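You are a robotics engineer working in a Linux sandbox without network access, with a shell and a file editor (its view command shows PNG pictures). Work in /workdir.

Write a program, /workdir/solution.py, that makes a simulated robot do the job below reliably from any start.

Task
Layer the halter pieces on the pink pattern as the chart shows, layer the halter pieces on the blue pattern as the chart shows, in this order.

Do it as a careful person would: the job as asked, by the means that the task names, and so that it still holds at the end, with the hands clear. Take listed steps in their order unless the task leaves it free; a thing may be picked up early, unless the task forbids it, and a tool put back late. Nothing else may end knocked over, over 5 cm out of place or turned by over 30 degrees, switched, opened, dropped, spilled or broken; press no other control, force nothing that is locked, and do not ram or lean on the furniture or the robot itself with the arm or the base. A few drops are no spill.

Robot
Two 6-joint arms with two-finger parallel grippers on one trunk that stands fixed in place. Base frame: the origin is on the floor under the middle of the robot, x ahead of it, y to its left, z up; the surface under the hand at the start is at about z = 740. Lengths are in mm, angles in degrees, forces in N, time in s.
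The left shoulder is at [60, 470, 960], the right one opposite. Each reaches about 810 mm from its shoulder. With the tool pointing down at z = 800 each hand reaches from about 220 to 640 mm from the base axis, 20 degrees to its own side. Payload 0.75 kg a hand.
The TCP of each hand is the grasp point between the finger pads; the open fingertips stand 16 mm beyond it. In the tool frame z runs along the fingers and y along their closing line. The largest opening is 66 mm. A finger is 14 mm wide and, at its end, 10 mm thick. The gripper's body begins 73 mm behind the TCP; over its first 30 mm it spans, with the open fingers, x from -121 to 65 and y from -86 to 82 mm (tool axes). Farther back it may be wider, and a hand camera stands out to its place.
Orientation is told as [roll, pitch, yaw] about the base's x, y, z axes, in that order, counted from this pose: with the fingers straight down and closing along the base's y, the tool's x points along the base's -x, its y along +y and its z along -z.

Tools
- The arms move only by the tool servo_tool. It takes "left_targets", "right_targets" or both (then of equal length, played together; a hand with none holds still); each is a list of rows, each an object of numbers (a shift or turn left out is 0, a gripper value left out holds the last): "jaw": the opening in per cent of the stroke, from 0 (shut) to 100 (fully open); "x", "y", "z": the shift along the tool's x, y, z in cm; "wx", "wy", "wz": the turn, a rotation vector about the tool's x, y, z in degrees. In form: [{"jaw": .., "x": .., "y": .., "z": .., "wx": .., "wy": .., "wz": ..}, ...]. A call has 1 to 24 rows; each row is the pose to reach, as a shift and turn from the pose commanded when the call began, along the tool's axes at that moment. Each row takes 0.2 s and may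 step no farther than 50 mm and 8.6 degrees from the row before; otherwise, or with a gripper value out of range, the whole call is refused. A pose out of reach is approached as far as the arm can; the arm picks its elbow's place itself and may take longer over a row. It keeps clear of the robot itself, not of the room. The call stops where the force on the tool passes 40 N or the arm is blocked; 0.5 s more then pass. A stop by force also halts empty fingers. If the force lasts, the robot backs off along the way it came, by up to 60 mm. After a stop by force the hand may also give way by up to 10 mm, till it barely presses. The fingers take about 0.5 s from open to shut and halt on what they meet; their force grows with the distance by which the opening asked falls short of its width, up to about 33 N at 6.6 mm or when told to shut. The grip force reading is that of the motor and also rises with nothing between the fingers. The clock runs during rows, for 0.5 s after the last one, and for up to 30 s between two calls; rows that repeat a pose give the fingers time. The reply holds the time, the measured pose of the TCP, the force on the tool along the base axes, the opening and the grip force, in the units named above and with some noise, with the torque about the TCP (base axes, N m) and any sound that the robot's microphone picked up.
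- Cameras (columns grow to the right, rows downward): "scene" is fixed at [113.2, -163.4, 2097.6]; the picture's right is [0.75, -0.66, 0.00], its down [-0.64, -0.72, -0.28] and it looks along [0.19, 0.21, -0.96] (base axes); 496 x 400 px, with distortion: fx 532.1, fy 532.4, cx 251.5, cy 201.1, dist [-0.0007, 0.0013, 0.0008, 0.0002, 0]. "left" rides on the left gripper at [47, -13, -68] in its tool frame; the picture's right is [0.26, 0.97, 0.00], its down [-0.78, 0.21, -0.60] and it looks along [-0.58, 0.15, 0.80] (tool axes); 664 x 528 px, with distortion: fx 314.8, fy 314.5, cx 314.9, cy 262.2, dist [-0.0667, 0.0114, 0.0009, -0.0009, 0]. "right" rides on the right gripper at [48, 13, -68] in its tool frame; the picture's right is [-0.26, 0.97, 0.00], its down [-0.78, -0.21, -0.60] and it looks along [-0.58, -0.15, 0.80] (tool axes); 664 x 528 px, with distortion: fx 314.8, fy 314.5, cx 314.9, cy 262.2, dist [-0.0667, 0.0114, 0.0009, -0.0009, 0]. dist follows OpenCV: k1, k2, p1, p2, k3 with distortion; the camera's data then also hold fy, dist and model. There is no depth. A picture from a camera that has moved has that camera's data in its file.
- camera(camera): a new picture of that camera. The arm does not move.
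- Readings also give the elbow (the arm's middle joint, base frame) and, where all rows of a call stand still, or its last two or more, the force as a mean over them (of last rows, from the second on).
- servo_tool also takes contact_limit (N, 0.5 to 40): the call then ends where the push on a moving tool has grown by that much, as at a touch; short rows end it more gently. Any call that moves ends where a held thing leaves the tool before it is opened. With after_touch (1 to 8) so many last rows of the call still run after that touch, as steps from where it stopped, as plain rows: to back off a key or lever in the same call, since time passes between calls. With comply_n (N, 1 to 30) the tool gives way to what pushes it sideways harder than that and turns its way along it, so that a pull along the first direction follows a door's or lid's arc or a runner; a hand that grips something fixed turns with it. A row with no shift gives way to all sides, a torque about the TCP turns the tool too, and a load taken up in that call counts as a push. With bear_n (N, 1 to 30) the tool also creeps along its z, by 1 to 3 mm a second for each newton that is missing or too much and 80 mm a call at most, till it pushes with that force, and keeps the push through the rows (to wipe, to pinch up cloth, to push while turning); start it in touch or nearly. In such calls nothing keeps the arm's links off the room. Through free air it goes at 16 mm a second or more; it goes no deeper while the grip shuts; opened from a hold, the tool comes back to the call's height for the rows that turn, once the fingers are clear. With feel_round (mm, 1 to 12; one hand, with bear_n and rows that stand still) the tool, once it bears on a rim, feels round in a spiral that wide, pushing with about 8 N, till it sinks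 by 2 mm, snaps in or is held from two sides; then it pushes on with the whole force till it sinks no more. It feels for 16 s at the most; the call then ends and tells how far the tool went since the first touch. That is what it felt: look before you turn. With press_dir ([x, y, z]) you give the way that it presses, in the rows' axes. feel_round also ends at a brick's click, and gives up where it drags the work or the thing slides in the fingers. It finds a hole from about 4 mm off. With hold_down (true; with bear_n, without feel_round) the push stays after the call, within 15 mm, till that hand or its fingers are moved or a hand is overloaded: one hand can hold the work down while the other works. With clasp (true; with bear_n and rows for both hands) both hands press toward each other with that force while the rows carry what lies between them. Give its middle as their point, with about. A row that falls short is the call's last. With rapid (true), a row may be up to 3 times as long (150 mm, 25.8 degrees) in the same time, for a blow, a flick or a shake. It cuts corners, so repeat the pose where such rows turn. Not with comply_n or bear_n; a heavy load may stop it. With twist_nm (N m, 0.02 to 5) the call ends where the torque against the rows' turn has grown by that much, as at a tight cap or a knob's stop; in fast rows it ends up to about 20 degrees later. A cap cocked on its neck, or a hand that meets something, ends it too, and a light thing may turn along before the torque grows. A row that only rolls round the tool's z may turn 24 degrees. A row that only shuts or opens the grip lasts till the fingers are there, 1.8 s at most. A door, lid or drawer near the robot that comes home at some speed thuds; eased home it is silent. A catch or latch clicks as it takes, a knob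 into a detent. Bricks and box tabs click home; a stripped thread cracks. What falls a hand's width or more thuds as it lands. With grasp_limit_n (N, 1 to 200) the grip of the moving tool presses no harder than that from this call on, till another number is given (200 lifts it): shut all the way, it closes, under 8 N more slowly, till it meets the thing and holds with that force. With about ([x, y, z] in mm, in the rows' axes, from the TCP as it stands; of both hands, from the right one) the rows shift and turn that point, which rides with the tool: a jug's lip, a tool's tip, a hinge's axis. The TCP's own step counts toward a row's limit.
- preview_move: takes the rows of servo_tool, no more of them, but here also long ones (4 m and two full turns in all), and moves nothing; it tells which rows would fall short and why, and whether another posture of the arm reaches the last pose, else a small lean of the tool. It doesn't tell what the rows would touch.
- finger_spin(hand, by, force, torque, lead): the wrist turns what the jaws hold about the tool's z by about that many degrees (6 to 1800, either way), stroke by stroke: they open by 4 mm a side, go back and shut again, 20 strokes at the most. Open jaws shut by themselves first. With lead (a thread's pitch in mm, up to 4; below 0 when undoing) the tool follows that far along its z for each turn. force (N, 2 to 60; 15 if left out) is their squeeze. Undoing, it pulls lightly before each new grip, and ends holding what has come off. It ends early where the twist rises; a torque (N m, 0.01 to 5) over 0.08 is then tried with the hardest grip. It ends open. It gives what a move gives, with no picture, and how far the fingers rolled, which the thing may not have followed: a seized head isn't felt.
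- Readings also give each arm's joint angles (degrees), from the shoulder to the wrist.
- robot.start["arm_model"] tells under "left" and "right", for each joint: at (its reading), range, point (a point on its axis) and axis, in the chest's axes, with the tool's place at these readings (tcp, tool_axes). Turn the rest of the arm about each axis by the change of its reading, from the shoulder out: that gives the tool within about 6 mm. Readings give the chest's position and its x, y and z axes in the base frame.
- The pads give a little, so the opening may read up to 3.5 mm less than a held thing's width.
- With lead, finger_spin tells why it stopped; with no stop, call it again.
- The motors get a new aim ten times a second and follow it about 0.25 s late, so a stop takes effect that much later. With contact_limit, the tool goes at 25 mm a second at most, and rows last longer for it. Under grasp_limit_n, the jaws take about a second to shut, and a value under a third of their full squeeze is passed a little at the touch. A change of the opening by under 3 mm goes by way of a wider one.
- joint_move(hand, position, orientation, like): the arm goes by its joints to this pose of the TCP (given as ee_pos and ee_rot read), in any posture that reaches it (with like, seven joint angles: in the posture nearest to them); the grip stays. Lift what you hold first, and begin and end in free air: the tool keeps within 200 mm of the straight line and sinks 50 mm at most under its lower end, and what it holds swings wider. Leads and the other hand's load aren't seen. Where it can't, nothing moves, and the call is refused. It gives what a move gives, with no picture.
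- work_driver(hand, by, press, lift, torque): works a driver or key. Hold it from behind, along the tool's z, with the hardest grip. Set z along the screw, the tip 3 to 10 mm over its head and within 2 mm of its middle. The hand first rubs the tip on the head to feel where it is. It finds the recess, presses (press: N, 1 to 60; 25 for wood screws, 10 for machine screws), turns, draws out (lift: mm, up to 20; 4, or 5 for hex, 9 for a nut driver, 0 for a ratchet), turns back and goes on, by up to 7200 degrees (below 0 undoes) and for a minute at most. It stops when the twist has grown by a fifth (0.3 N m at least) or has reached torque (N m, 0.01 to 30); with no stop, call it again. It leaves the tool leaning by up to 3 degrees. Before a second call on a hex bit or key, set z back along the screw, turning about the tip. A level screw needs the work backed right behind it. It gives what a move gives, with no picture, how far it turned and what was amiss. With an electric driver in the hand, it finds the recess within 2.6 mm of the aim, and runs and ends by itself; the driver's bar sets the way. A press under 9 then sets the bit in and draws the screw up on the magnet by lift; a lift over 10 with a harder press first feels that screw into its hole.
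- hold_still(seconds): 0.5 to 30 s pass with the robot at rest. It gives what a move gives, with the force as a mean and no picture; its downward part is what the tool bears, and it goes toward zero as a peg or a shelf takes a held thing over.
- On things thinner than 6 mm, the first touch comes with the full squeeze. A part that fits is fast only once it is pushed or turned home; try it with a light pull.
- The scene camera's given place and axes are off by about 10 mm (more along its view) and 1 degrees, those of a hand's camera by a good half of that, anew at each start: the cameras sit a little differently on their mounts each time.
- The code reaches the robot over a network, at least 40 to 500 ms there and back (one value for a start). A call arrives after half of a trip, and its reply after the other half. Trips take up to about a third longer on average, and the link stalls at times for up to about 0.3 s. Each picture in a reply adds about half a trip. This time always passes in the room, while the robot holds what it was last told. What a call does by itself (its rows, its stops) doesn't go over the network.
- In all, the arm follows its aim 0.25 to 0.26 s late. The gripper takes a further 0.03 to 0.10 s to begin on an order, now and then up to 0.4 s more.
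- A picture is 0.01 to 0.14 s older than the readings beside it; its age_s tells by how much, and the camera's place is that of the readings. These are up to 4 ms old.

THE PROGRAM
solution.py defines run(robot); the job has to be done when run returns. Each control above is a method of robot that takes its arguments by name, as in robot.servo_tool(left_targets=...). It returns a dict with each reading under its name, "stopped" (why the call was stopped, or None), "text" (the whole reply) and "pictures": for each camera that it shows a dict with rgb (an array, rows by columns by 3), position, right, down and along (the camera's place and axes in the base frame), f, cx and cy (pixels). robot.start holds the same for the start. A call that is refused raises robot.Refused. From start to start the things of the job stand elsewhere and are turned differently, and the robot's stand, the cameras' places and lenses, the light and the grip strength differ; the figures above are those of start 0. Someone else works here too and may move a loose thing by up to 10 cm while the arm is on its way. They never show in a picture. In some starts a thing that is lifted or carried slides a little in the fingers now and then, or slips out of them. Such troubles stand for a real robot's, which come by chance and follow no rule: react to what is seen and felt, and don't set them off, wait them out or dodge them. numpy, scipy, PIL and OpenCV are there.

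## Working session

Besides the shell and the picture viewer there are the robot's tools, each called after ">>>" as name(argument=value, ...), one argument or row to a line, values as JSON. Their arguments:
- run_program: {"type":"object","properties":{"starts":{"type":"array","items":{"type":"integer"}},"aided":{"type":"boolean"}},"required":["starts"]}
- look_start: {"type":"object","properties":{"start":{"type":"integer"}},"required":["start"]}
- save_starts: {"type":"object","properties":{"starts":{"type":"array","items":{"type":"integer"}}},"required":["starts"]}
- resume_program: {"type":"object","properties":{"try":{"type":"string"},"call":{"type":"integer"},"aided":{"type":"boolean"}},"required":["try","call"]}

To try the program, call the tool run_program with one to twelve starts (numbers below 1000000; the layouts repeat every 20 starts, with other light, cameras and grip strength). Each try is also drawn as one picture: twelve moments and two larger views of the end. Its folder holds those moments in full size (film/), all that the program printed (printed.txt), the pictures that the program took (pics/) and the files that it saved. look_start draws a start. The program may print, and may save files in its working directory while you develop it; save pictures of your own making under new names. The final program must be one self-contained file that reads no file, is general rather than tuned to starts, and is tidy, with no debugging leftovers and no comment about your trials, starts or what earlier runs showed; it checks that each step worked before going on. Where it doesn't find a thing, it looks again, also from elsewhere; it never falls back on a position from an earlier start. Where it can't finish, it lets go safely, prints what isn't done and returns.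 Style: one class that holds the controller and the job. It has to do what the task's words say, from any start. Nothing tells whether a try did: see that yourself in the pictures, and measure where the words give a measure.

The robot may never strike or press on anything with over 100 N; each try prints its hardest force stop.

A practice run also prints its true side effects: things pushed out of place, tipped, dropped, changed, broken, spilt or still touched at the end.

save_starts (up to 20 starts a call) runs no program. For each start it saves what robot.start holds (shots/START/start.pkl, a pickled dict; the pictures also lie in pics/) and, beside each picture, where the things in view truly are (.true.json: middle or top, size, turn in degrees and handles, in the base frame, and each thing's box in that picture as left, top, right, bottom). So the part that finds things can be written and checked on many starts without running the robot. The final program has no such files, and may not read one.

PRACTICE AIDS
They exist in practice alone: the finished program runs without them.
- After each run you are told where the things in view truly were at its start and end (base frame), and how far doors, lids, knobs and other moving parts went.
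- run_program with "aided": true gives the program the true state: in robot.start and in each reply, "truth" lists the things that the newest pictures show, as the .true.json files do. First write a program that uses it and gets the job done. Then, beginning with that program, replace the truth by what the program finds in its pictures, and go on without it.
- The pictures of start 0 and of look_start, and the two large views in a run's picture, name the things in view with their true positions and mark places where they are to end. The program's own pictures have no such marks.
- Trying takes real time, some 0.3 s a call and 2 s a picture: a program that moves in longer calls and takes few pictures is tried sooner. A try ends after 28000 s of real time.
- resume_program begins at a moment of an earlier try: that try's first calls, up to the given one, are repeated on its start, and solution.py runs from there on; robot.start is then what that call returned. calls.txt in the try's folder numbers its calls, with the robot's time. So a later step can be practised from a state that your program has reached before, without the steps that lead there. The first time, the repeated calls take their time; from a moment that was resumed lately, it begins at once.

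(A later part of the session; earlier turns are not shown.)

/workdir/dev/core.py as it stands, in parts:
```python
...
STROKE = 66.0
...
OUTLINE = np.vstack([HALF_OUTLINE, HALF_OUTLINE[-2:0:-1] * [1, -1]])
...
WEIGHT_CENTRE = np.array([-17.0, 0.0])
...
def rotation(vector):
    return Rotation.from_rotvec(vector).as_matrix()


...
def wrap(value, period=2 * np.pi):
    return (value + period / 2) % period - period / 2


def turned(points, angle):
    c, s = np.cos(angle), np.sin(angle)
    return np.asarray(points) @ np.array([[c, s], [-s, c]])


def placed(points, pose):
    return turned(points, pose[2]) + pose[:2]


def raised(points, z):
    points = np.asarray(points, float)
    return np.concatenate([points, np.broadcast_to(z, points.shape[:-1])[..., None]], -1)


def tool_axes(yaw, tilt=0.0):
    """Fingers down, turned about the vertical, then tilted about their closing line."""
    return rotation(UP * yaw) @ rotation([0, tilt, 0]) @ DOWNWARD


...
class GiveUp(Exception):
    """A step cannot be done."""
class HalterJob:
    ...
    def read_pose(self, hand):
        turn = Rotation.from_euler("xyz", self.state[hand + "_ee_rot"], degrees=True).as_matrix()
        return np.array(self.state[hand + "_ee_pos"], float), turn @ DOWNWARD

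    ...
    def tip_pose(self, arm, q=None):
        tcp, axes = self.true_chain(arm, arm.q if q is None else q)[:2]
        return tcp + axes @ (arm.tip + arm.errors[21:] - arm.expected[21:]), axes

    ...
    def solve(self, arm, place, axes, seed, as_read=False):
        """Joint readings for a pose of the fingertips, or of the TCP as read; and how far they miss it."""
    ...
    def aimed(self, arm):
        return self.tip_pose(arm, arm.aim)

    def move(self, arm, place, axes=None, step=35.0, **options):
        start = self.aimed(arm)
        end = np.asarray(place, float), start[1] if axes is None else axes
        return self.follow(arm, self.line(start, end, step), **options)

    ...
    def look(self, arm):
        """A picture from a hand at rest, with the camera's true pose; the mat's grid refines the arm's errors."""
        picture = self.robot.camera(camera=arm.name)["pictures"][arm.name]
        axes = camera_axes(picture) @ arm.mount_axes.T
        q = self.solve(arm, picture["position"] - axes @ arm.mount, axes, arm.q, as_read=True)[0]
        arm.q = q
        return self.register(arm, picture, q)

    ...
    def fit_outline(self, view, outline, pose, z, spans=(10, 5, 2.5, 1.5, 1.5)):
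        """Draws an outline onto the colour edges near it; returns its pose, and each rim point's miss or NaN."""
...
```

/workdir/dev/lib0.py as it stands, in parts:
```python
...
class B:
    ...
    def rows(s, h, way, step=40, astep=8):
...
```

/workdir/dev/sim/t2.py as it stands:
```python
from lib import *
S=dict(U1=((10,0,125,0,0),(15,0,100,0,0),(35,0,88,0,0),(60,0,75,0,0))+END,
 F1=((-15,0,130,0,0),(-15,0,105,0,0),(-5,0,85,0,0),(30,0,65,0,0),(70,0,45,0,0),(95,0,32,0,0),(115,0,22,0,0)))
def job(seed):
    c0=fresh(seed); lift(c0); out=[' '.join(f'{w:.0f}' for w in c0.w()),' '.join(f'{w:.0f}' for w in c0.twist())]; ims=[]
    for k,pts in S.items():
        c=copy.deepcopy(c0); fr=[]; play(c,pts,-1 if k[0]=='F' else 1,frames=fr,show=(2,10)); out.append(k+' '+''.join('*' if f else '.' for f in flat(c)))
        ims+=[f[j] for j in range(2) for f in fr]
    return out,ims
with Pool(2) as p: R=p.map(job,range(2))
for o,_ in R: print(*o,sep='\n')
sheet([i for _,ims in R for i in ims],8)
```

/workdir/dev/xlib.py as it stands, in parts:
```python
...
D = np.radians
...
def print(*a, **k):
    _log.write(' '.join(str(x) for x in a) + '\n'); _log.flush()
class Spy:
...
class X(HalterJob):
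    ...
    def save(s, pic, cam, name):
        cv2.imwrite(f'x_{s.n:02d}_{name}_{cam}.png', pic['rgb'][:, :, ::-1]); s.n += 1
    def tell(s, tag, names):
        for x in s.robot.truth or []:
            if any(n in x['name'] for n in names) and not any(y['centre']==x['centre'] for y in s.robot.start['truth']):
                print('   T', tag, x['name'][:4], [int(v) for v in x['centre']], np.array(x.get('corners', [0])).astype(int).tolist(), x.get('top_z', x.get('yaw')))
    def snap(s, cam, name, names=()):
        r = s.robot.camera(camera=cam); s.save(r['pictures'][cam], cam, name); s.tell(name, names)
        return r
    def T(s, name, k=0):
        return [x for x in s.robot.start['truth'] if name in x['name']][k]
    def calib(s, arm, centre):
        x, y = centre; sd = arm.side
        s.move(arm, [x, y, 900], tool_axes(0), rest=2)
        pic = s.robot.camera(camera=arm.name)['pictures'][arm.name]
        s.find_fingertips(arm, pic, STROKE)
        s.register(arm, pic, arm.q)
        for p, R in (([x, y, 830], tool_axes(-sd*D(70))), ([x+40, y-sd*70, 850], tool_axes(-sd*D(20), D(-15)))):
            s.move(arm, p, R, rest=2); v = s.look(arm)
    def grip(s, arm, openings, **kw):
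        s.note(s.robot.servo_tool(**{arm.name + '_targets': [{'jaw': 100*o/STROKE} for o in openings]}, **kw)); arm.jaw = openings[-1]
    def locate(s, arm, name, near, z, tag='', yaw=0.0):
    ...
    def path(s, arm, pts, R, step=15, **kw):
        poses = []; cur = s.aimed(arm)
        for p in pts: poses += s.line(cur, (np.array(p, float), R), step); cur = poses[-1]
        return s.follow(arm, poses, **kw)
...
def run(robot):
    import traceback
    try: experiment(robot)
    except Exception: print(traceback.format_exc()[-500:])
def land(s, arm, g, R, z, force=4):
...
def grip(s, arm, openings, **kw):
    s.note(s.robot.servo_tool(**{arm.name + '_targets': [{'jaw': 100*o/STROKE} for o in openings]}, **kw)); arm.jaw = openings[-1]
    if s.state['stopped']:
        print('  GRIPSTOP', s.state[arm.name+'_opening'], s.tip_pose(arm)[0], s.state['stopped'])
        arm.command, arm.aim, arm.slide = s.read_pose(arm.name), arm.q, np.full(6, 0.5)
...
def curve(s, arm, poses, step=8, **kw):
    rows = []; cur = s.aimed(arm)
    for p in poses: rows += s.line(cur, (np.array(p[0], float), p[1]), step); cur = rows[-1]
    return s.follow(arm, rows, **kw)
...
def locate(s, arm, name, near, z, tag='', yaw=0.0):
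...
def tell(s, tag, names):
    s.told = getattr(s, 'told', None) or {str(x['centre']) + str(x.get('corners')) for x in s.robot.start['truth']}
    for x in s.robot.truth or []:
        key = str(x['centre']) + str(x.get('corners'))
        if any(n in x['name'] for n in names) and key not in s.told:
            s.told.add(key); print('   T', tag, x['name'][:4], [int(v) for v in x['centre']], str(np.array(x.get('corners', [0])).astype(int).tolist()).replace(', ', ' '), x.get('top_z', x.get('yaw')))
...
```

View /workdir/tmp/a.png

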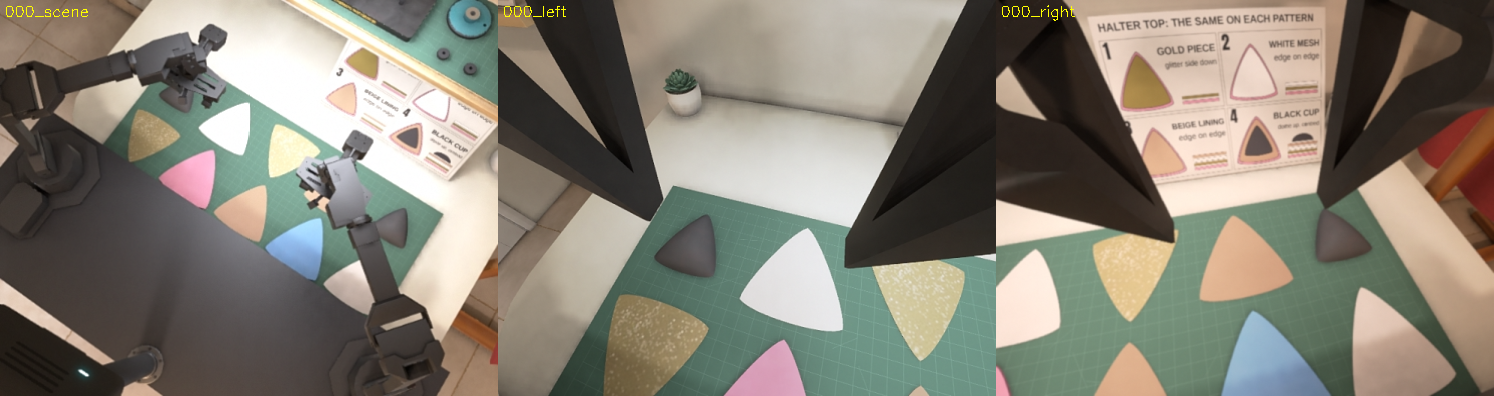

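```bash
cd /workdir; cat > dev/e14.py <<'E'
U = lambda a: np.array([np.cos(a), np.sin(a)])
HEAD = D([0, 122.2, -122.2]); REACH = [92, 86.3, 86.3]
def setback(h): return np.interp(h, [0, 10, 25, 50, 75, 100], [0, 0, 5, 21, 44, 78])
def centroid(pose): return np.r_[placed(WEIGHT_CENTRE, pose), pose[2]]
def hermite(a, b, lead=0, scale=1.15, n=200):
    e = b[:2] - lead*U(b[2]); d = np.linalg.norm(e - a[:2])*scale; t = np.linspace(0, 1, n)[:, None]
    p = (2*t**3 - 3*t**2 + 1)*a[:2] + (t**3 - 2*t**2 + t)*d*U(a[2]) + (3*t**2 - 2*t**3)*e + (t**3 - t**2)*d*U(b[2])
    if lead: p = np.vstack([p, e + np.linspace(0, lead, 20)[1:, None]*U(b[2])])
    g = np.gradient(p, axis=0); return p, np.unwrap(np.r_[a[2], np.arctan2(g[:, 1], g[:, 0])])[1:]
def lean(s, arm, p, yaw, prefer):
    for d in D(np.arange(0, 45, 1.5)):
        for t in (prefer - d, prefer + d):
            if np.linalg.norm(p - 216*tool_axes(yaw, t)[:, 2] - arm.points[1]) < 583: return tool_axes(yaw, t)
    raise GiveUp(f'reach {p}')
def where(s, arm, name, near, z, tag):
    eye = raised(np.asarray(near) + [25, 0], 900)
    s.move(arm, s.aimed(arm)[0]*[1, 1, 0] + [0, 0, 860], step=25, rest=0)
    yaw0 = np.arctan2(-s.aimed(arm)[1][0, 1], s.aimed(arm)[1][1, 1]); b = np.arctan2(*(eye[:2] - arm.points[1, :2])[::-1])
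    yaw = 0.0 if np.linalg.norm(eye[:2] - arm.points[1, :2]) < 520 else b
    eye = raised(np.asarray(near) + 25*U(yaw), 900)
    s.move(arm, eye, lean(s, arm, eye, yaw, D(5)), jaw=STROKE, rest=2); v = s.look(arm); s.save(v.picture, arm.name, tag); s.tell(tag, ['piece', 'pattern', 'cup'])
    pickle.dump((v.picture, v.place, v.axes, s.robot.truth), open(f'v_{s.n-1:02d}_{tag}.pkl', 'wb'))
    t = min((x for x in s.robot.truth if name in x['name']), key=lambda x: np.linalg.norm(np.array(x['centre'][:2]) - near))
    c = np.array(t['centre'][:2]); best = None
    for q in np.array(t['corners'])[:, :2]:
        a0 = np.arctan2(*(q - c)[::-1])
        for a in (a0, a0 + D(122), a0 - D(122)):
            pose, miss = s.fit_outline(v, OUTLINE, np.r_[c + s.off - turned(WEIGHT_CENTRE, a), a], z, spans=(4, 2.5, 1.5, 1.5))
            if best is None or (np.abs(miss) < 0.7).sum() > best[0]: best = (np.abs(miss) < 0.7).sum(), np.isfinite(miss).sum(), pose
    s.fit = f"fit {best[0]}/{best[1]} top {t['top_z']}"; s.true = c + s.off
    return centroid(best[2]), t['top_z']
def swing(s, arm, p, R):
    """to a pose, the wrist's roll going by way of the bearing"""
    def yaw(R): return np.arctan2(-R[0, 1], R[1, 1])
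    a = s.aimed(arm); b = np.arctan2(*(p[:2] - arm.points[1, :2])[::-1]); y0, y1 = wrap(yaw(a[1]) - b), wrap(yaw(R) - b)
    if abs(y1 - y0) > 2.5: s.move(arm, (a[0] + p)/2, lean(s, arm, (a[0] + p)/2, b + (y0 + y1)/2, 0), rest=0)
    s.move(arm, p, R, rest=0)
def take(s, arm, c, k, trailing, tilt=0.0, st=7):
    phi = c[2] + HEAD[k]; g = c[:2] + (REACH[k] - st)*U(phi); R = lean(s, arm, raised(g, 750), phi + (0 if trailing else np.pi), tilt); h = arm.name
    swing(s, arm, raised(g, 850), R)
    for attempt in range(2):
        s.move(arm, raised(g, 789), R, jaw=48, rest=0); z = s.land(arm, g, R, 749); n = 0
        for i in range(5):
            s.grip(arm, [0], grasp_limit_n=200); n += bool(s.state['stopped'])
            if i and s.state[h+'_grasp_force'] > 14: break
        at = turned(s.tip_pose(arm)[0][:2] - c[:2], -phi) - [REACH[k], 0]
        stop = s.move(arm, raised(g, z+14), step=6, rest=1); o = s.state[h+'_opening']
        print('PINCH', k, at, 'z', round(z, 1), 'stops', n, o, 'tilt', round(np.degrees(np.arccos(-R[2, 2]))))
        if o > 0.5 and not stop: return REACH[k] + at[0], np.arcsin(R[2, 0])*-1
        s.grip(arm, [50]); s.move(arm, raised(g, 790))
        g = g - 2*U(phi)
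    raise GiveUp('pinch')
def pitch(R): return np.arctan2(R[2, 0], -R[2, 2])
def tow(s, arm, c, k, goal, r, h, trailing, tilt1, floor=749, lead=0, scale=1.15, tag='', down=True, axle=28):
    phi0, phi1 = c[2] + HEAD[k], goal[2] + HEAD[k]; off = 0 if trailing else np.pi; tilt0 = pitch(s.aimed(arm)[1])
    N, phi = hermite(np.r_[c[:2] - axle*U(phi0), phi0], np.r_[goal[:2] - axle*U(phi1), phi1], lead, scale)
    L = axle + r - setback(h); H = N + L*U(phi).T; run = np.r_[0, np.cumsum(np.hypot(np.linalg.norm(np.diff(H, axis=0), axis=1), 60*np.diff(phi)))]
    ix = np.searchsorted(run, np.linspace(0, run[-1] - 1e-6, int(run[-1]/10) + 2)); rows = []
    for i in ix:
        p = raised(H[i], 749 + h + (floor - 749)*min(1, 2*run[i]/run[-1])); rows.append((p, lean(s, arm, p, phi[i] + off, tilt0 + (tilt1 - tilt0)*min(1, 1.3*run[i]/run[-1]))))
    print('  tow', tag, 'len', int(np.linalg.norm(np.diff(N, axis=0), axis=1).sum()), 'Rmin', int(1/np.abs(np.diff(phi)/np.linalg.norm(np.diff(N, axis=0), axis=1)).max()), 'swing', np.degrees([phi.min() - phi[0], phi.max() - phi[0]]))
    m = len(rows)*2//3
    s.curve(arm, rows[:m], step=11, rest=1); s.snap(arm.name, tag + 'mid'); s.snap('scene', tag + 'mid')
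    s.curve(arm, rows[m:], step=11, rest=1)
    if down:
        p = raised(goal[:2] + r*U(phi1), floor + 5); s.curve(arm, [(p, lean(s, arm, p, phi[-1] + off, tilt1))], step=6, rest=2)
        print('  hand miss', turned((s.tip_pose(arm)[0] - p)[:2], -phi1), round((s.tip_pose(arm)[0] - p)[2], 1), 'open', s.state[arm.name + '_opening'])
        v = s.look(arm); s.save(v.picture, arm.name, tag + 'end'); s.tell(tag + 'end', ['piece']); pickle.dump((v.picture, v.place, v.axes, s.robot.truth, s.tip_pose(arm)), open(f'v_{s.n-1:02d}_{tag}end.pkl', 'wb'))
        s.grip(arm, [30]); s.move(arm, p + [0, 0, 40], step=12, rest=0)
    return phi[-1]
def result(s, arm, name, goal, k, z, tag):
    c, tz = where(s, arm, name, goal[:2], z, tag); phi = goal[2] + HEAD[k]
    print('RESULT', tag, 'along/left', turned(c[:2] - goal[:2], -phi), 'true', turned(s.true - goal[:2], -phi), 'ang', round(np.degrees(wrap(c[2] - goal[2])), 1), s.fit)
    if tz > z + 8: raise GiveUp('not flat')
    return c
def turn_over(s, arm, c, goal, h):
    r, _ = take(s, arm, c, 0, False); hinge = goal[:2] - 58*U(goal[2]); u = U(goal[2])
    phi = tow(s, arm, c, 0, np.r_[hinge - 58*u, goal[2] + np.pi], r, h, False, 0.0, tag='back', down=False) + np.pi
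    def at(x, z, t): p = raised(hinge + x*u, 749 + z); return p, lean(s, arm, p, phi, D(t))
    s.curve(arm, [at(-30, h + 8, 5), at(30, 62, 15), at(60, 45, 20), at(85, 28, 20)], step=10, rest=1); s.snap(arm.name, 'over', ['gold'])
    s.grip(arm, [50]); s.curve(arm, [at(115, 70, 0)], step=15, rest=0)
def experiment(robot):
    import traceback
    s = X(Spy(robot)); rng = np.random.default_rng(int(robot.start['pictures']['left']['rgb'].sum()))
    for arm, pat, n in ((s.arms['left'], 'pink', 0), (s.arms['right'], 'blue', 1)):
        P = np.array(s.T(pat)['centre'][:2]); s.calib(arm, P + [60, 60*arm.side]); pp, _ = s.locate(arm, pat, P, 753); s.off = pp[:2] - P
        target = centroid(pp); gateL = np.r_[target[:2] + [53, 158], D(32)]; gateR = np.r_[target[:2] + [53, -158], D(-32)]; floor = 753
        def final(name, c, k, scale=1.15, lead=20):
            h = rng.choice([14, 40]); print('final h', h)
            r, _ = take(s, arm, c, k, True, D(-15) if c[0] < 320 else 0.0); tow(s, arm, c, k, target, r, h, True, D(-18), floor, lead, scale, name + 'in'); result(s, arm, name, target, k, floor + 1.4, name + 'done')
        def shift(name, c, k, goal, scale=1.15, trailing=True):
            h = rng.choice([20, 50]); print('shift h', h)
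            r, _ = take(s, arm, c, k, trailing); tow(s, arm, c, k, goal, r, h, trailing, 0.0, 750, 0, scale, name + 'to'); return result(s, arm, name, goal, k, 751, name + 'gate')
        for name in ('gold', 'mesh', 'lining'):
            try:
                var = int(rng.integers(2)); print('=====', pat, name, 'var', var)
                c, _ = where(s, arm, name, np.array(s.T(name, n)['centre'][:2]), 751, name)
                if name == 'gold':
                    turn_over(s, arm, c, gateL, (60, 80)[var]); c = result(s, arm, name, gateL, 0, 751, 'flipped'); final(name, c, 2)
                elif (name, n) == ('mesh', 0):
                    if var: final(name, shift(name, c, 2, np.r_[target[:2] + [90, -145], 0]), 1)
                    else: final(name, shift(name, c, 1, gateL + [-10, 0, 0], 1.0, False), 2)
                elif (name, n) == ('lining', 1): final(name, shift(name, c, 1, gateL), 2)
                elif var: final(name, c, 1, 1.5, 10)
                else: final(name, shift(name, c, 0, np.r_[target[:2] + [75, -160], D(-10)]), 1)
            except Exception:
                print(traceback.format_exc()[-200:]); s.grip(arm, [50]); arm.aim = arm.q; s.move(arm, s.aimed(arm)[0] + [20, 0, 60])
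            floor += 1.4
        s.move(arm, s.aimed(arm)[0]*[1, 1, 0] + [0, 0, 900], rest=0); s.move(arm, [330, 400*arm.side, 930], tool_axes(0))
E
cat dev/core.py dev/xlib.py dev/e14.py > solution.py
cat > dev/fake.py <<'E'
"""A kinematic stand-in for the robot, to catch plain errors before a run."""
import pickle, sys, copy, numpy as np, os
from scipy.spatial.transform import Rotation
class Fake:
    class Refused(Exception): pass
    def __init__(s, n, mod):
        s.start = pickle.load(open(f'/workdir/shots/{n}/start.pkl', 'rb')); s.m = mod; s.j = mod.HalterJob(s); s.state = dict(s.start); s.t = 0
        import json, glob
        s.start['truth'] = s.truth = json.load(open(glob.glob(f'/workdir/shots/{n}/pics/*scene*.true.json')[0]))['things']; s.start.setdefault('stopped', None)
        s.cmd = {h: s.j.read_pose(h) for h in ('left', 'right')}; s.q = {h: s.j.arms[h].home for h in s.cmd}
    def servo_tool(s, left_targets=None, right_targets=None, **o):
        h = 'left' if left_targets else 'right'; rows = left_targets or right_targets; p0, R0 = s.cmd[h]; arm = s.j.arms[h]; assert len(rows) <= 24
        for r in rows:
            p = p0 + R0 @ (10*np.array([r.get(k, 0) for k in 'xyz'])); R = R0 @ s.m.rotation(np.radians([r.get('w' + k, 0) for k in 'xyz'])); s.t += 0.2
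            s.q[h] = s.j.solve(arm, p, R, s.q[h], as_read=True)[0]; jaw = r.get('jaw', 0)
        s.cmd[h] = p, R; s.t += 0.8; st = dict(s.state); low = max(0, 750 - (p + 16*R[:, 2])[2]); p = p + [0, 0, low]
        st.update({h + '_ee_pos': p.tolist(), h + '_ee_rot': Rotation.from_matrix(R @ s.m.DOWNWARD).as_euler('xyz', degrees=True).tolist(), h + '_opening': max(1.5, jaw*0.66), h + '_grasp_force': 25. if jaw < 1 else 0., h + '_wrist_force': [0, 0, 4*low],
                   h + '_joint angles': np.degrees(np.insert(s.q[h], 2, 0)).tolist(), 'time_s': s.t, 'stopped': None, 'text': ''}); s.state = st; return st
    def camera(s, camera):
        pic = dict(s.start['pictures'][camera])
        if camera != 'scene':
            arm = s.j.arms[camera]; p, R = s.cmd[camera]; A = R @ arm.mount_axes; pic.update(position=p + R @ arm.mount, right=A[:, 0], down=A[:, 1], along=A[:, 2], rgb=pic['rgb']*0 + 90)
        return dict(pictures={camera: pic}, truth=s.truth)
    def preview_move(s, **k): return dict(text='every row is in reach')
E
mkdir -p tmp/w; cd tmp/w; rm -f *; cat > ../t.py <<'E'
import sys; sys.path[:0]=['/workdir','/workdir/dev']
import solution as m, fake, numpy as np
r=fake.Fake(4,m)
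m.X.find_fingertips=lambda *a:1
o=m.where
def where(s,arm,name,near,z,tag):
    try: c,t=o(s,arm,name,near,z,tag)
    except Exception as e: raise
    return np.r_[near,np.pi if name=='gold' and tag=='gold' else 0],750
m.where=where
o2=m.result
def result(s,arm,name,goal,k,z,tag): o2(s,arm,name,goal,k,z,tag); return goal
m.result=result
m.run(r); print(r.t)
E
python3 ../t.py; grep -v "land\|RESULT" log.txt | cut -c1-200
```

```text
392.79999999999364
  pattern [312. 143.] 0.0 0 77 true [312. 143.]
===== pink gold var 0
PINCH 0 [-7.  0.] z 750.0 stops 0 1.5 tilt 0
  tow back len 107 Rmin 47 swing [ 0.  48.5]
final h 14
PINCH 2 [-7.6 -0.7] z 750.0 stops 0 1.5 tilt 0
  tow goldin len 170 Rmin 158 swing [-32.    0.3]
  hand miss [0.4 1. ] 0.1 open 1.5
===== pink mesh var 1
shift h 20
PINCH 2 [-7. -0.] z 750.0 stops 0 1.5 tilt 0
  tow meshto len 168 Rmin 1382 swing [-0.   2.5]
  hand miss [1.5 0.3] 0.0 open 1.5
final h 14
^^^^^^^^^^^^^^^
  File "/workdir/solution.py", line 239, in follow
    raise GiveUp(f"the {arm.name} hand cannot reach {np.round(place)}")
solution.GiveUp: the left hand cannot reach [343.  65. 850.]

===== pink lining var 0
shift h 50
PINCH 0 [-6.9  0.1] z 749.6 stops 0 1.5 tilt 6
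  tow liningto len 78 Rmin 47 swing [-10.  24.]
  hand miss [0.9 1. ] -0.0 open 1.5
final h 40
PINCH 1 [-6.2  0.2] z 750.0 stops 0 1.5 tilt 0
  tow liningin len 177 Rmin 306 swing [-3.6 10. ]
^^^^^^^^^^^^^^^
  File "/workdir/solution.py", line 239, in follow
    raise GiveUp(f"the {arm.name} hand cannot reach {np.round(place)}")
solution.GiveUp: the left hand cannot reach [277. 176. 796.]

  pattern [ 312. -203.] 0.0 0 76 true [ 312. -203.]
===== blue gold var 0
PINCH 0 [-7.  0.] z 750.0 stops 0 1.5 tilt 0
  tow back len 271 Rmin 346 swing [ 0.  31.9]
final h 40
PINCH 2 [-6.3 -0.6] z 750.0 stops 0 1.5 tilt 0
  tow goldin len 170 Rmin 158 swing [-32.    0.3]
  hand miss [ 3.3 -0.5] -4.5 open 1.5
===== blue mesh var 1
final h 40
PINCH 1 [-7.  0.] z 749.0 stops 0 1.5 tilt 15
  tow meshin len 185 Rmin 55 swing [-59.8   0.3]
  hand miss [ 0.3 -0. ] 0.1 open 1.5
===== blue lining var 0
shift h 20
PINCH 1 [-7.2  0.8] z 750.0 stops 0 1.5 tilt 0
  tow liningto len 207 Rmin 119 swing [-9.7 31.9]
  hand miss [-0.1  3.5] -5.0 open 1.5
final h 14
PINCH 2 [-6.9  0. ] z 750.0 stops 0 1.5 tilt 0
  tow liningin len 170 Rmin 158 swing [-32.    0.3]
  hand miss [ 3.3 -0.5] -4.5 open 1.5
```

```bash
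cd /workdir; python3 - <<'E'
s=open('dev/e14.py').read()
s=s.replace("""def lean(s, arm, p, yaw, prefer):
""","""def lean(s, arm, p, yaw, prefer):
    b = np.arctan2(*(p[:2] - arm.points[1, :2])[::-1]); yaw = b + np.clip(wrap(yaw - b - arm.side*D(15)) + arm.side*D(15), -D(158), D(158))
""")
s=s.replace("""            r, _ = take(s, arm, c, k, True, D(-15) if c[0] < 320 else 0.0); tow(s, arm, c, k, target, r, h, True, D(-18), floor,""","""            tr = not (n == 0 and k == 1); sg = -1 if tr else 1
            r, _ = take(s, arm, c, k, tr, D(15*sg) if c[0] < 320 else 0.0); tow(s, arm, c, k, target, r, h, tr, D(18*sg), floor,""")
open('dev/e14.py','w').write(s)
E
cat dev/core.py dev/xlib.py dev/e14.py > solution.py; cd tmp/w; for i in 4 5 6; do sed "s/Fake(4/Fake($i/" ../t.py > ../t2.py; python3 ../t2.py; grep  "====\|Give\|Error\|miss" log.txt | cut -c1-100 | tr '\n' ';'; done
```

```text
415.799999999993
===== pink gold var 0;  hand miss [0.4 1. ] 0.1 open 1.5;===== pink mesh var 1;  hand miss [1.5 0.3] 0.0 open 1.5;  hand miss [3.3 0.2] -5.3 open 1.5;===== pink lining var 0;  hand miss [0.9 1. ] -0.0 open 1.5;  hand miss [3.3 0.2] -5.3 open 1.5;===== blue gold var 0;  hand miss [ 3.3 -0.4] -4.5 open 1.5;===== blue mesh var 1;  hand miss [ 0.3 -0. ] 0.1 open 1.5;===== blue lining var 0;  hand miss [-0.1  3.5] -5.0 open 1.5;  hand miss [ 3.3 -0.4] -4.5 open 1.5;397.99999999999335
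===== pink gold var 0;  hand miss [0.3 0.5] 0.1 open 1.5;===== pink mesh var 0;  hand miss [ 3.4 -0.3] -4.0 open 1.5;  hand miss [0.3 0.6] 0.1 open 1.5;===== pink lining var 1;  hand miss [ 3.3 -0.1] -5.3 open 1.5;===== blue gold var 0;  hand miss [ 3.3 -0.5] -4.5 open 1.5;===== blue mesh var 1;  hand miss [ 0.3 -0. ] 0.1 open 1.5;===== blue lining var 1;  hand miss [-0.1  3.5] -5.0 open 1.5;  hand miss [ 3.3 -0.4] -4.5 open 1.5;418.199999999993
===== pink gold var 1;  hand miss [0.4 1. ] 0.1 open 1.5;===== pink mesh var 1;  hand miss [ 0.3 -2.3] -6.0 open 1.5;  hand miss [3.3 0.2] -5.3 open 1.5;===== pink lining var 0;  hand miss [0.9 1. ] -0.0 open 1.5;  hand miss [3.3 0.2] -5.3 open 1.5;===== blue gold var 1;  hand miss [ 3.3 -0.5] -4.5 open 1.5;===== blue mesh var 1;  hand miss [ 0.3 -0. ] 0.1 open 1.5;===== blue lining var 0;  hand miss [-0.1  3.5] -5.0 open 1.5;  hand miss [ 3.3 -0.4] -4.5 open 1.5;
```

>>> run_program(
  starts=[1,3,4,5,6,8,9,10],
  aided=true,
)

```text
start 1: the program ran to its end; ended at 128 s after 88 calls; force stops 3, the hardest at 40 N; side effects: none; picture: runs/018_start1/film.png
truly, at the start (base frame, mm): gold piece middle [330.0, 316.0, 750.0]; gold piece middle [505.0, -30.0, 750.0]; mesh piece middle [471.0, 143.0, 750.0]; mesh piece middle [294.0, -376.0, 750.0]; lining piece middle [295.0, -30.0, 750.0]; lining piece middle [470.0, -203.0, 750.0]; triangle cup middle [476.0, 316.0, 763.0]; triangle cup middle [476.0, -376.0, 763.0]; pink pattern middle [312.0, 143.0, 751.0], turned -90.0 degrees; blue pattern middle [312.0, -203.0, 751.0], turned -90.0 degrees; green work board middle [400.0, -30.0, 744.0], turned -90.0 degrees; black thumb nut middle [715.0, -230.0, 1175.0], turned -90.0 degrees; black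 thumb nut middle [715.0, -290.0, 1175.0], turned -90.0 degrees; chart middle [754.0, -207.0, 873.0], turned -85.0 degrees; winder bed middle [760.0, -30.0, 1200.0], turned -90.0 degrees
truly, at the end (base frame, mm): gold piece middle [295.0, 142.0, 757.0]; gold piece middle [505.0, -30.0, 750.0]; mesh piece middle [384.0, -8.0, 755.0]; mesh piece middle [294.0, -376.0, 750.0]; lining piece middle [295.0, -30.0, 750.0]; lining piece middle [471.0, -203.0, 750.0]; triangle cup middle [476.0, -376.0, 763.0]; pink pattern middle [312.0, 143.0, 751.0], turned -90.0 degrees; blue pattern middle [312.0, -203.0, 751.0], turned -90.0 degrees; green work board middle [400.0, -30.0, 744.0], turned -90.0 degrees; black thumb nut middle [715.0, -230.0, 1175.0], turned -90.0 degrees; black thumb nut middle [715.0, -290.0, 1175.0], turned -90.0 degrees; chart middle [754.0, -207.0, 873.0], turned -85.0 degrees; empty bobbin middle [715.0, 150.0, 1175.0], turned -90.0 degrees; winder bed middle [760.0, -30.0, 1200.0], turned -90.0 degrees

start 3: the program ran to its end; ended at 308 s after 202 calls; force stops 6, the hardest at 40 N; side effects: none; picture: runs/018_start3/film.png
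truly, at the start (base frame, mm): gold piece middle [330.0, 316.0, 750.0]; gold piece middle [505.0, -30.0, 750.0]; mesh piece middle [471.0, 143.0, 750.0]; mesh piece middle [294.0, -376.0, 750.0]; lining piece middle [295.0, -30.0, 750.0]; lining piece middle [470.0, -203.0, 750.0]; triangle cup middle [476.0, 316.0, 763.0]; triangle cup middle [476.0, -376.0, 763.0]; pink pattern middle [312.0, 143.0, 751.0], turned -90.0 degrees; blue pattern middle [312.0, -203.0, 751.0], turned -90.0 degrees; green work board middle [400.0, -30.0, 744.0], turned -90.0 degrees; black thumb nut middle [715.0, -230.0, 1175.0], turned -90.0 degrees; black thumb nut middle [715.0, -290.0, 1175.0], turned -90.0 degrees
truly, at the end (base frame, mm): gold piece middle [392.0, 299.0, 753.0]; gold piece middle [386.0, -32.0, 752.0]; mesh piece middle [331.0, 298.0, 757.0]; mesh piece middle [377.0, -366.0, 751.0]; lining piece middle [298.0, 147.0, 760.0]; lining piece middle [347.0, -45.0, 757.0]; triangle cup middle [476.0, 316.0, 763.0]; triangle cup middle [488.0, -409.0, 763.0]; pink pattern middle [312.0, 143.0, 751.0], turned -90.0 degrees; blue pattern middle [312.0, -203.0, 751.0], turned -90.0 degrees; green work board middle [400.0, -30.0, 744.0], turned -90.0 degrees; chart middle [716.0, -222.0, 873.0], turned -88.0 degrees
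solution.py:700: RuntimeWarning: invalid value encountered in arccos
  print('PINCH', k, at, 'z', round(z, 1), 'stops', n, o, 'tilt', round(np.degrees(np.arccos(-R[2, 2]))))

start 4: the program ran to its end; ended at 435 s after 275 calls; force stops 6, the hardest at 40 N; side effects: none; picture: runs/018_start4/film.png
truly, at the start (base frame, mm): gold piece middle [330.0, 316.0, 750.0]; gold piece middle [505.0, -30.0, 750.0]; mesh piece middle [471.0, 143.0, 750.0]; mesh piece middle [294.0, -376.0, 750.0]; lining piece middle [295.0, -30.0, 750.0]; lining piece middle [470.0, -203.0, 750.0]; triangle cup middle [476.0, 316.0, 763.0]; triangle cup middle [476.0, -376.0, 763.0]; pink pattern middle [312.0, 143.0, 751.0], turned -90.0 degrees; blue pattern middle [312.0, -203.0, 751.0], turned -90.0 degrees; green work board middle [400.0, -30.0, 744.0], turned -90.0 degrees; black thumb nut middle [715.0, -230.0, 1175.0], turned -90.0 degrees
truly, at the end (base frame, mm): gold piece middle [295.0, 148.0, 757.0]; gold piece middle [294.0, -200.0, 755.0]; mesh piece middle [331.0, 295.0, 755.0]; mesh piece middle [266.0, -228.0, 759.0]; lining piece middle [300.0, 142.0, 763.0]; lining piece middle [297.0, -208.0, 760.0]; triangle cup middle [476.0, 316.0, 763.0]; triangle cup middle [476.0, -376.0, 763.0]; pink pattern middle [312.0, 143.0, 751.0], turned -90.0 degrees; blue pattern middle [312.0, -203.0, 751.0], turned -90.0 degrees; green work board middle [400.0, -30.0, 744.0], turned -90.0 degrees

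start 5: the program ran to its end; ended at 366 s after 263 calls; force stops 5, the hardest at 40 N; side effects: none; picture: runs/018_start5/film.png
truly, at the start (base frame, mm): gold piece middle [329.0, 316.0, 750.0]; gold piece middle [505.0, -30.0, 750.0]; mesh piece middle [471.0, 143.0, 750.0]; mesh piece middle [295.0, -376.0, 750.0]; lining piece middle [295.0, -30.0, 750.0]; lining piece middle [471.0, -203.0, 750.0]; triangle cup middle [476.0, 316.0, 763.0]; triangle cup middle [476.0, -376.0, 763.0]; pink pattern middle [312.0, 143.0, 751.0], turned -90.0 degrees; blue pattern middle [312.0, -203.0, 751.0], turned -90.0 degrees; green work board middle [400.0, -30.0, 744.0], turned -90.0 degrees; black thumb nut middle [715.0, -230.0, 1175.0], turned -90.0 degrees
truly, at the end (base frame, mm): gold piece middle [292.0, 148.0, 757.0]; gold piece middle [295.0, -199.0, 756.0]; mesh piece middle [336.0, 308.0, 756.0]; mesh piece middle [296.0, -205.0, 764.0]; lining piece middle [292.0, 144.0, 762.0]; lining piece middle [344.0, -44.0, 754.0]; triangle cup middle [476.0, 316.0, 763.0]; triangle cup middle [476.0, -376.0, 763.0]; pink pattern middle [312.0, 143.0, 751.0], turned -90.0 degrees; blue pattern middle [312.0, -203.0, 751.0], turned -90.0 degrees; green work board middle [400.0, -30.0, 744.0], turned -90.0 degrees; chart middle [747.0, -241.0, 873.0], turned -96.0 degrees

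start 6: the program ran to its end; ended at 235 s after 156 calls; force stops 2, the hardest at 40 N; side effects: none; picture: runs/018_start6/film.png
truly, at the start (base frame, mm): gold piece middle [330.0, 316.0, 750.0]; gold piece middle [505.0, -30.0, 750.0]; mesh piece middle [471.0, 143.0, 750.0]; mesh piece middle [294.0, -376.0, 750.0]; lining piece middle [295.0, -30.0, 750.0]; lining piece middle [470.0, -203.0, 750.0]; triangle cup middle [476.0, 316.0, 763.0]; triangle cup middle [476.0, -376.0, 763.0]; pink pattern middle [312.0, 143.0, 751.0], turned -90.0 degrees; blue pattern middle [312.0, -203.0, 751.0], turned -90.0 degrees; green work board middle [400.0, -30.0, 744.0], turned -90.0 degrees
truly, at the end (base frame, mm): gold piece middle [372.0, 309.0, 751.0]; gold piece middle [371.0, -27.0, 754.0]; mesh piece middle [335.0, 299.0, 758.0]; mesh piece middle [295.0, -376.0, 750.0]; lining piece middle [292.0, 142.0, 755.0]; lining piece middle [471.0, -203.0, 750.0]; triangle cup middle [476.0, 316.0, 763.0]; triangle cup middle [476.0, -376.0, 763.0]; pink pattern middle [312.0, 143.0, 751.0], turned -90.0 degrees; blue pattern middle [312.0, -203.0, 751.0], turned -90.0 degrees; green work board middle [400.0, -30.0, 744.0], turned -90.0 degrees; chart middle [738.0, -247.0, 873.0], turned -88.0 degrees

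start 8: the program ran to its end; ended at 358 s after 253 calls; force stops 5, the hardest at 40 N; side effects: none; picture: runs/018_start8/film.png
truly, at the start (base frame, mm): gold piece middle [329.0, 316.0, 750.0]; gold piece middle [505.0, -30.0, 750.0]; mesh piece middle [471.0, 143.0, 750.0]; mesh piece middle [295.0, -376.0, 750.0]; lining piece middle [295.0, -30.0, 750.0]; lining piece middle [471.0, -203.0, 750.0]; triangle cup middle [476.0, 316.0, 763.0]; triangle cup middle [476.0, -376.0, 763.0]; pink pattern middle [312.0, 143.0, 751.0], turned -90.0 degrees; blue pattern middle [312.0, -203.0, 751.0], turned -90.0 degrees; green work board middle [400.0, -30.0, 744.0], turned -90.0 degrees; empty bobbin middle [715.0, 150.0, 1175.0], turned -90.0 degrees; brass thumb nut middle [715.0, 205.0, 1175.0], turned -90.0 degrees; black thumb nut middle [715.0, -230.0, 1175.0], turned -90.0 degrees; tension spring middle [715.0, 260.0, 1177.0], turned -90.0 degrees; black thumb nut middle [715.0, -290.0, 1175.0], turned -90.0 degrees
truly, at the end (base frame, mm): gold piece middle [292.0, 150.0, 756.0]; gold piece middle [291.0, -199.0, 757.0]; mesh piece middle [282.0, 145.0, 759.0]; mesh piece middle [377.0, -365.0, 751.0]; lining piece middle [295.0, 150.0, 763.0]; lining piece middle [470.0, -202.0, 750.0]; triangle cup middle [476.0, 316.0, 763.0]; triangle cup middle [485.0, -395.0, 762.0]; pink pattern middle [312.0, 143.0, 751.0], turned -90.0 degrees; blue pattern middle [312.0, -203.0, 751.0], turned -90.0 degrees; green work board middle [400.0, -30.0, 744.0], turned -90.0 degrees
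solution.py:700: RuntimeWarning: invalid value encountered in arccos
  print('PINCH', k, at, 'z', round(z, 1), 'stops', n, o, 'tilt', round(np.degrees(np.arccos(-R[2, 2]))))

start 9: the program ran to its end; ended at 346 s after 228 calls; force stops 6, the hardest at 56 N; side effects: none; picture: runs/018_start9/film.png
truly, at the start (base frame, mm): gold piece middle [330.0, 316.0, 750.0]; gold piece middle [505.0, -30.0, 750.0]; mesh piece middle [471.0, 143.0, 750.0]; mesh piece middle [294.0, -376.0, 750.0]; lining piece middle [295.0, -30.0, 750.0]; lining piece middle [470.0, -203.0, 750.0]; triangle cup middle [476.0, 316.0, 763.0]; triangle cup middle [476.0, -376.0, 763.0]; pink pattern middle [312.0, 143.0, 751.0], turned -90.0 degrees; blue pattern middle [312.0, -203.0, 751.0], turned -90.0 degrees; green work board middle [400.0, -30.0, 744.0], turned -90.0 degrees; empty bobbin middle [715.0, 150.0, 1175.0], turned -90.0 degrees
truly, at the end (base frame, mm): gold piece middle [293.0, 147.0, 757.0]; gold piece middle [294.0, -202.0, 756.0]; mesh piece middle [332.0, 298.0, 753.0]; mesh piece middle [290.0, -210.0, 765.0]; lining piece middle [300.0, 145.0, 764.0]; lining piece middle [467.0, -196.0, 752.0]; triangle cup middle [476.0, 316.0, 763.0]; triangle cup middle [476.0, -376.0, 763.0]; pink pattern middle [312.0, 143.0, 751.0], turned -90.0 degrees; blue pattern middle [312.0, -203.0, 751.0], turned -90.0 degrees; green work board middle [400.0, -30.0, 744.0], turned -90.0 degrees
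solution.py:700: RuntimeWarning: invalid value encountered in arccos
  print('PINCH', k, at, 'z', round(z, 1), 'stops', n, o, 'tilt', round(np.degrees(np.arccos(-R[2, 2]))))

start 10: the program ran to its end; ended at 299 s after 214 calls; force stops 4, the hardest at 40 N; side effects: none; picture: runs/018_start10/film.png
truly, at the start (base frame, mm): gold piece middle [330.0, 316.0, 750.0]; gold piece middle [505.0, -30.0, 750.0]; mesh piece middle [471.0, 143.0, 750.0]; mesh piece middle [294.0, -376.0, 750.0]; lining piece middle [295.0, -30.0, 750.0]; lining piece middle [470.0, -203.0, 750.0]; triangle cup middle [476.0, 316.0, 763.0]; triangle cup middle [476.0, -376.0, 763.0]; pink pattern middle [312.0, 143.0, 751.0], turned -90.0 degrees; blue pattern middle [312.0, -203.0, 751.0], turned -90.0 degrees; green work board middle [400.0, -30.0, 744.0], turned -90.0 degrees; empty bobbin middle [715.0, 150.0, 1175.0], turned -90.0 degrees; brass thumb nut middle [715.0, 205.0, 1175.0], turned -90.0 degrees; chart middle [723.0, -211.0, 873.0], turned -88.0 degrees
truly, at the end (base frame, mm): gold piece middle [362.0, 304.0, 750.0]; gold piece middle [296.0, -200.0, 756.0]; mesh piece middle [330.0, 305.0, 758.0]; mesh piece middle [381.0, -363.0, 752.0]; lining piece middle [297.0, 146.0, 757.0]; lining piece middle [342.0, -46.0, 753.0]; triangle cup middle [476.0, 316.0, 763.0]; triangle cup middle [483.0, -377.0, 762.0]; pink pattern middle [312.0, 143.0, 751.0], turned -90.0 degrees; blue pattern middle [312.0, -203.0, 751.0], turned -90.0 degrees; green work board middle [400.0, -30.0, 744.0], turned -90.0 degrees; chart middle [723.0, -211.0, 873.0], turned -88.0 degrees
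```

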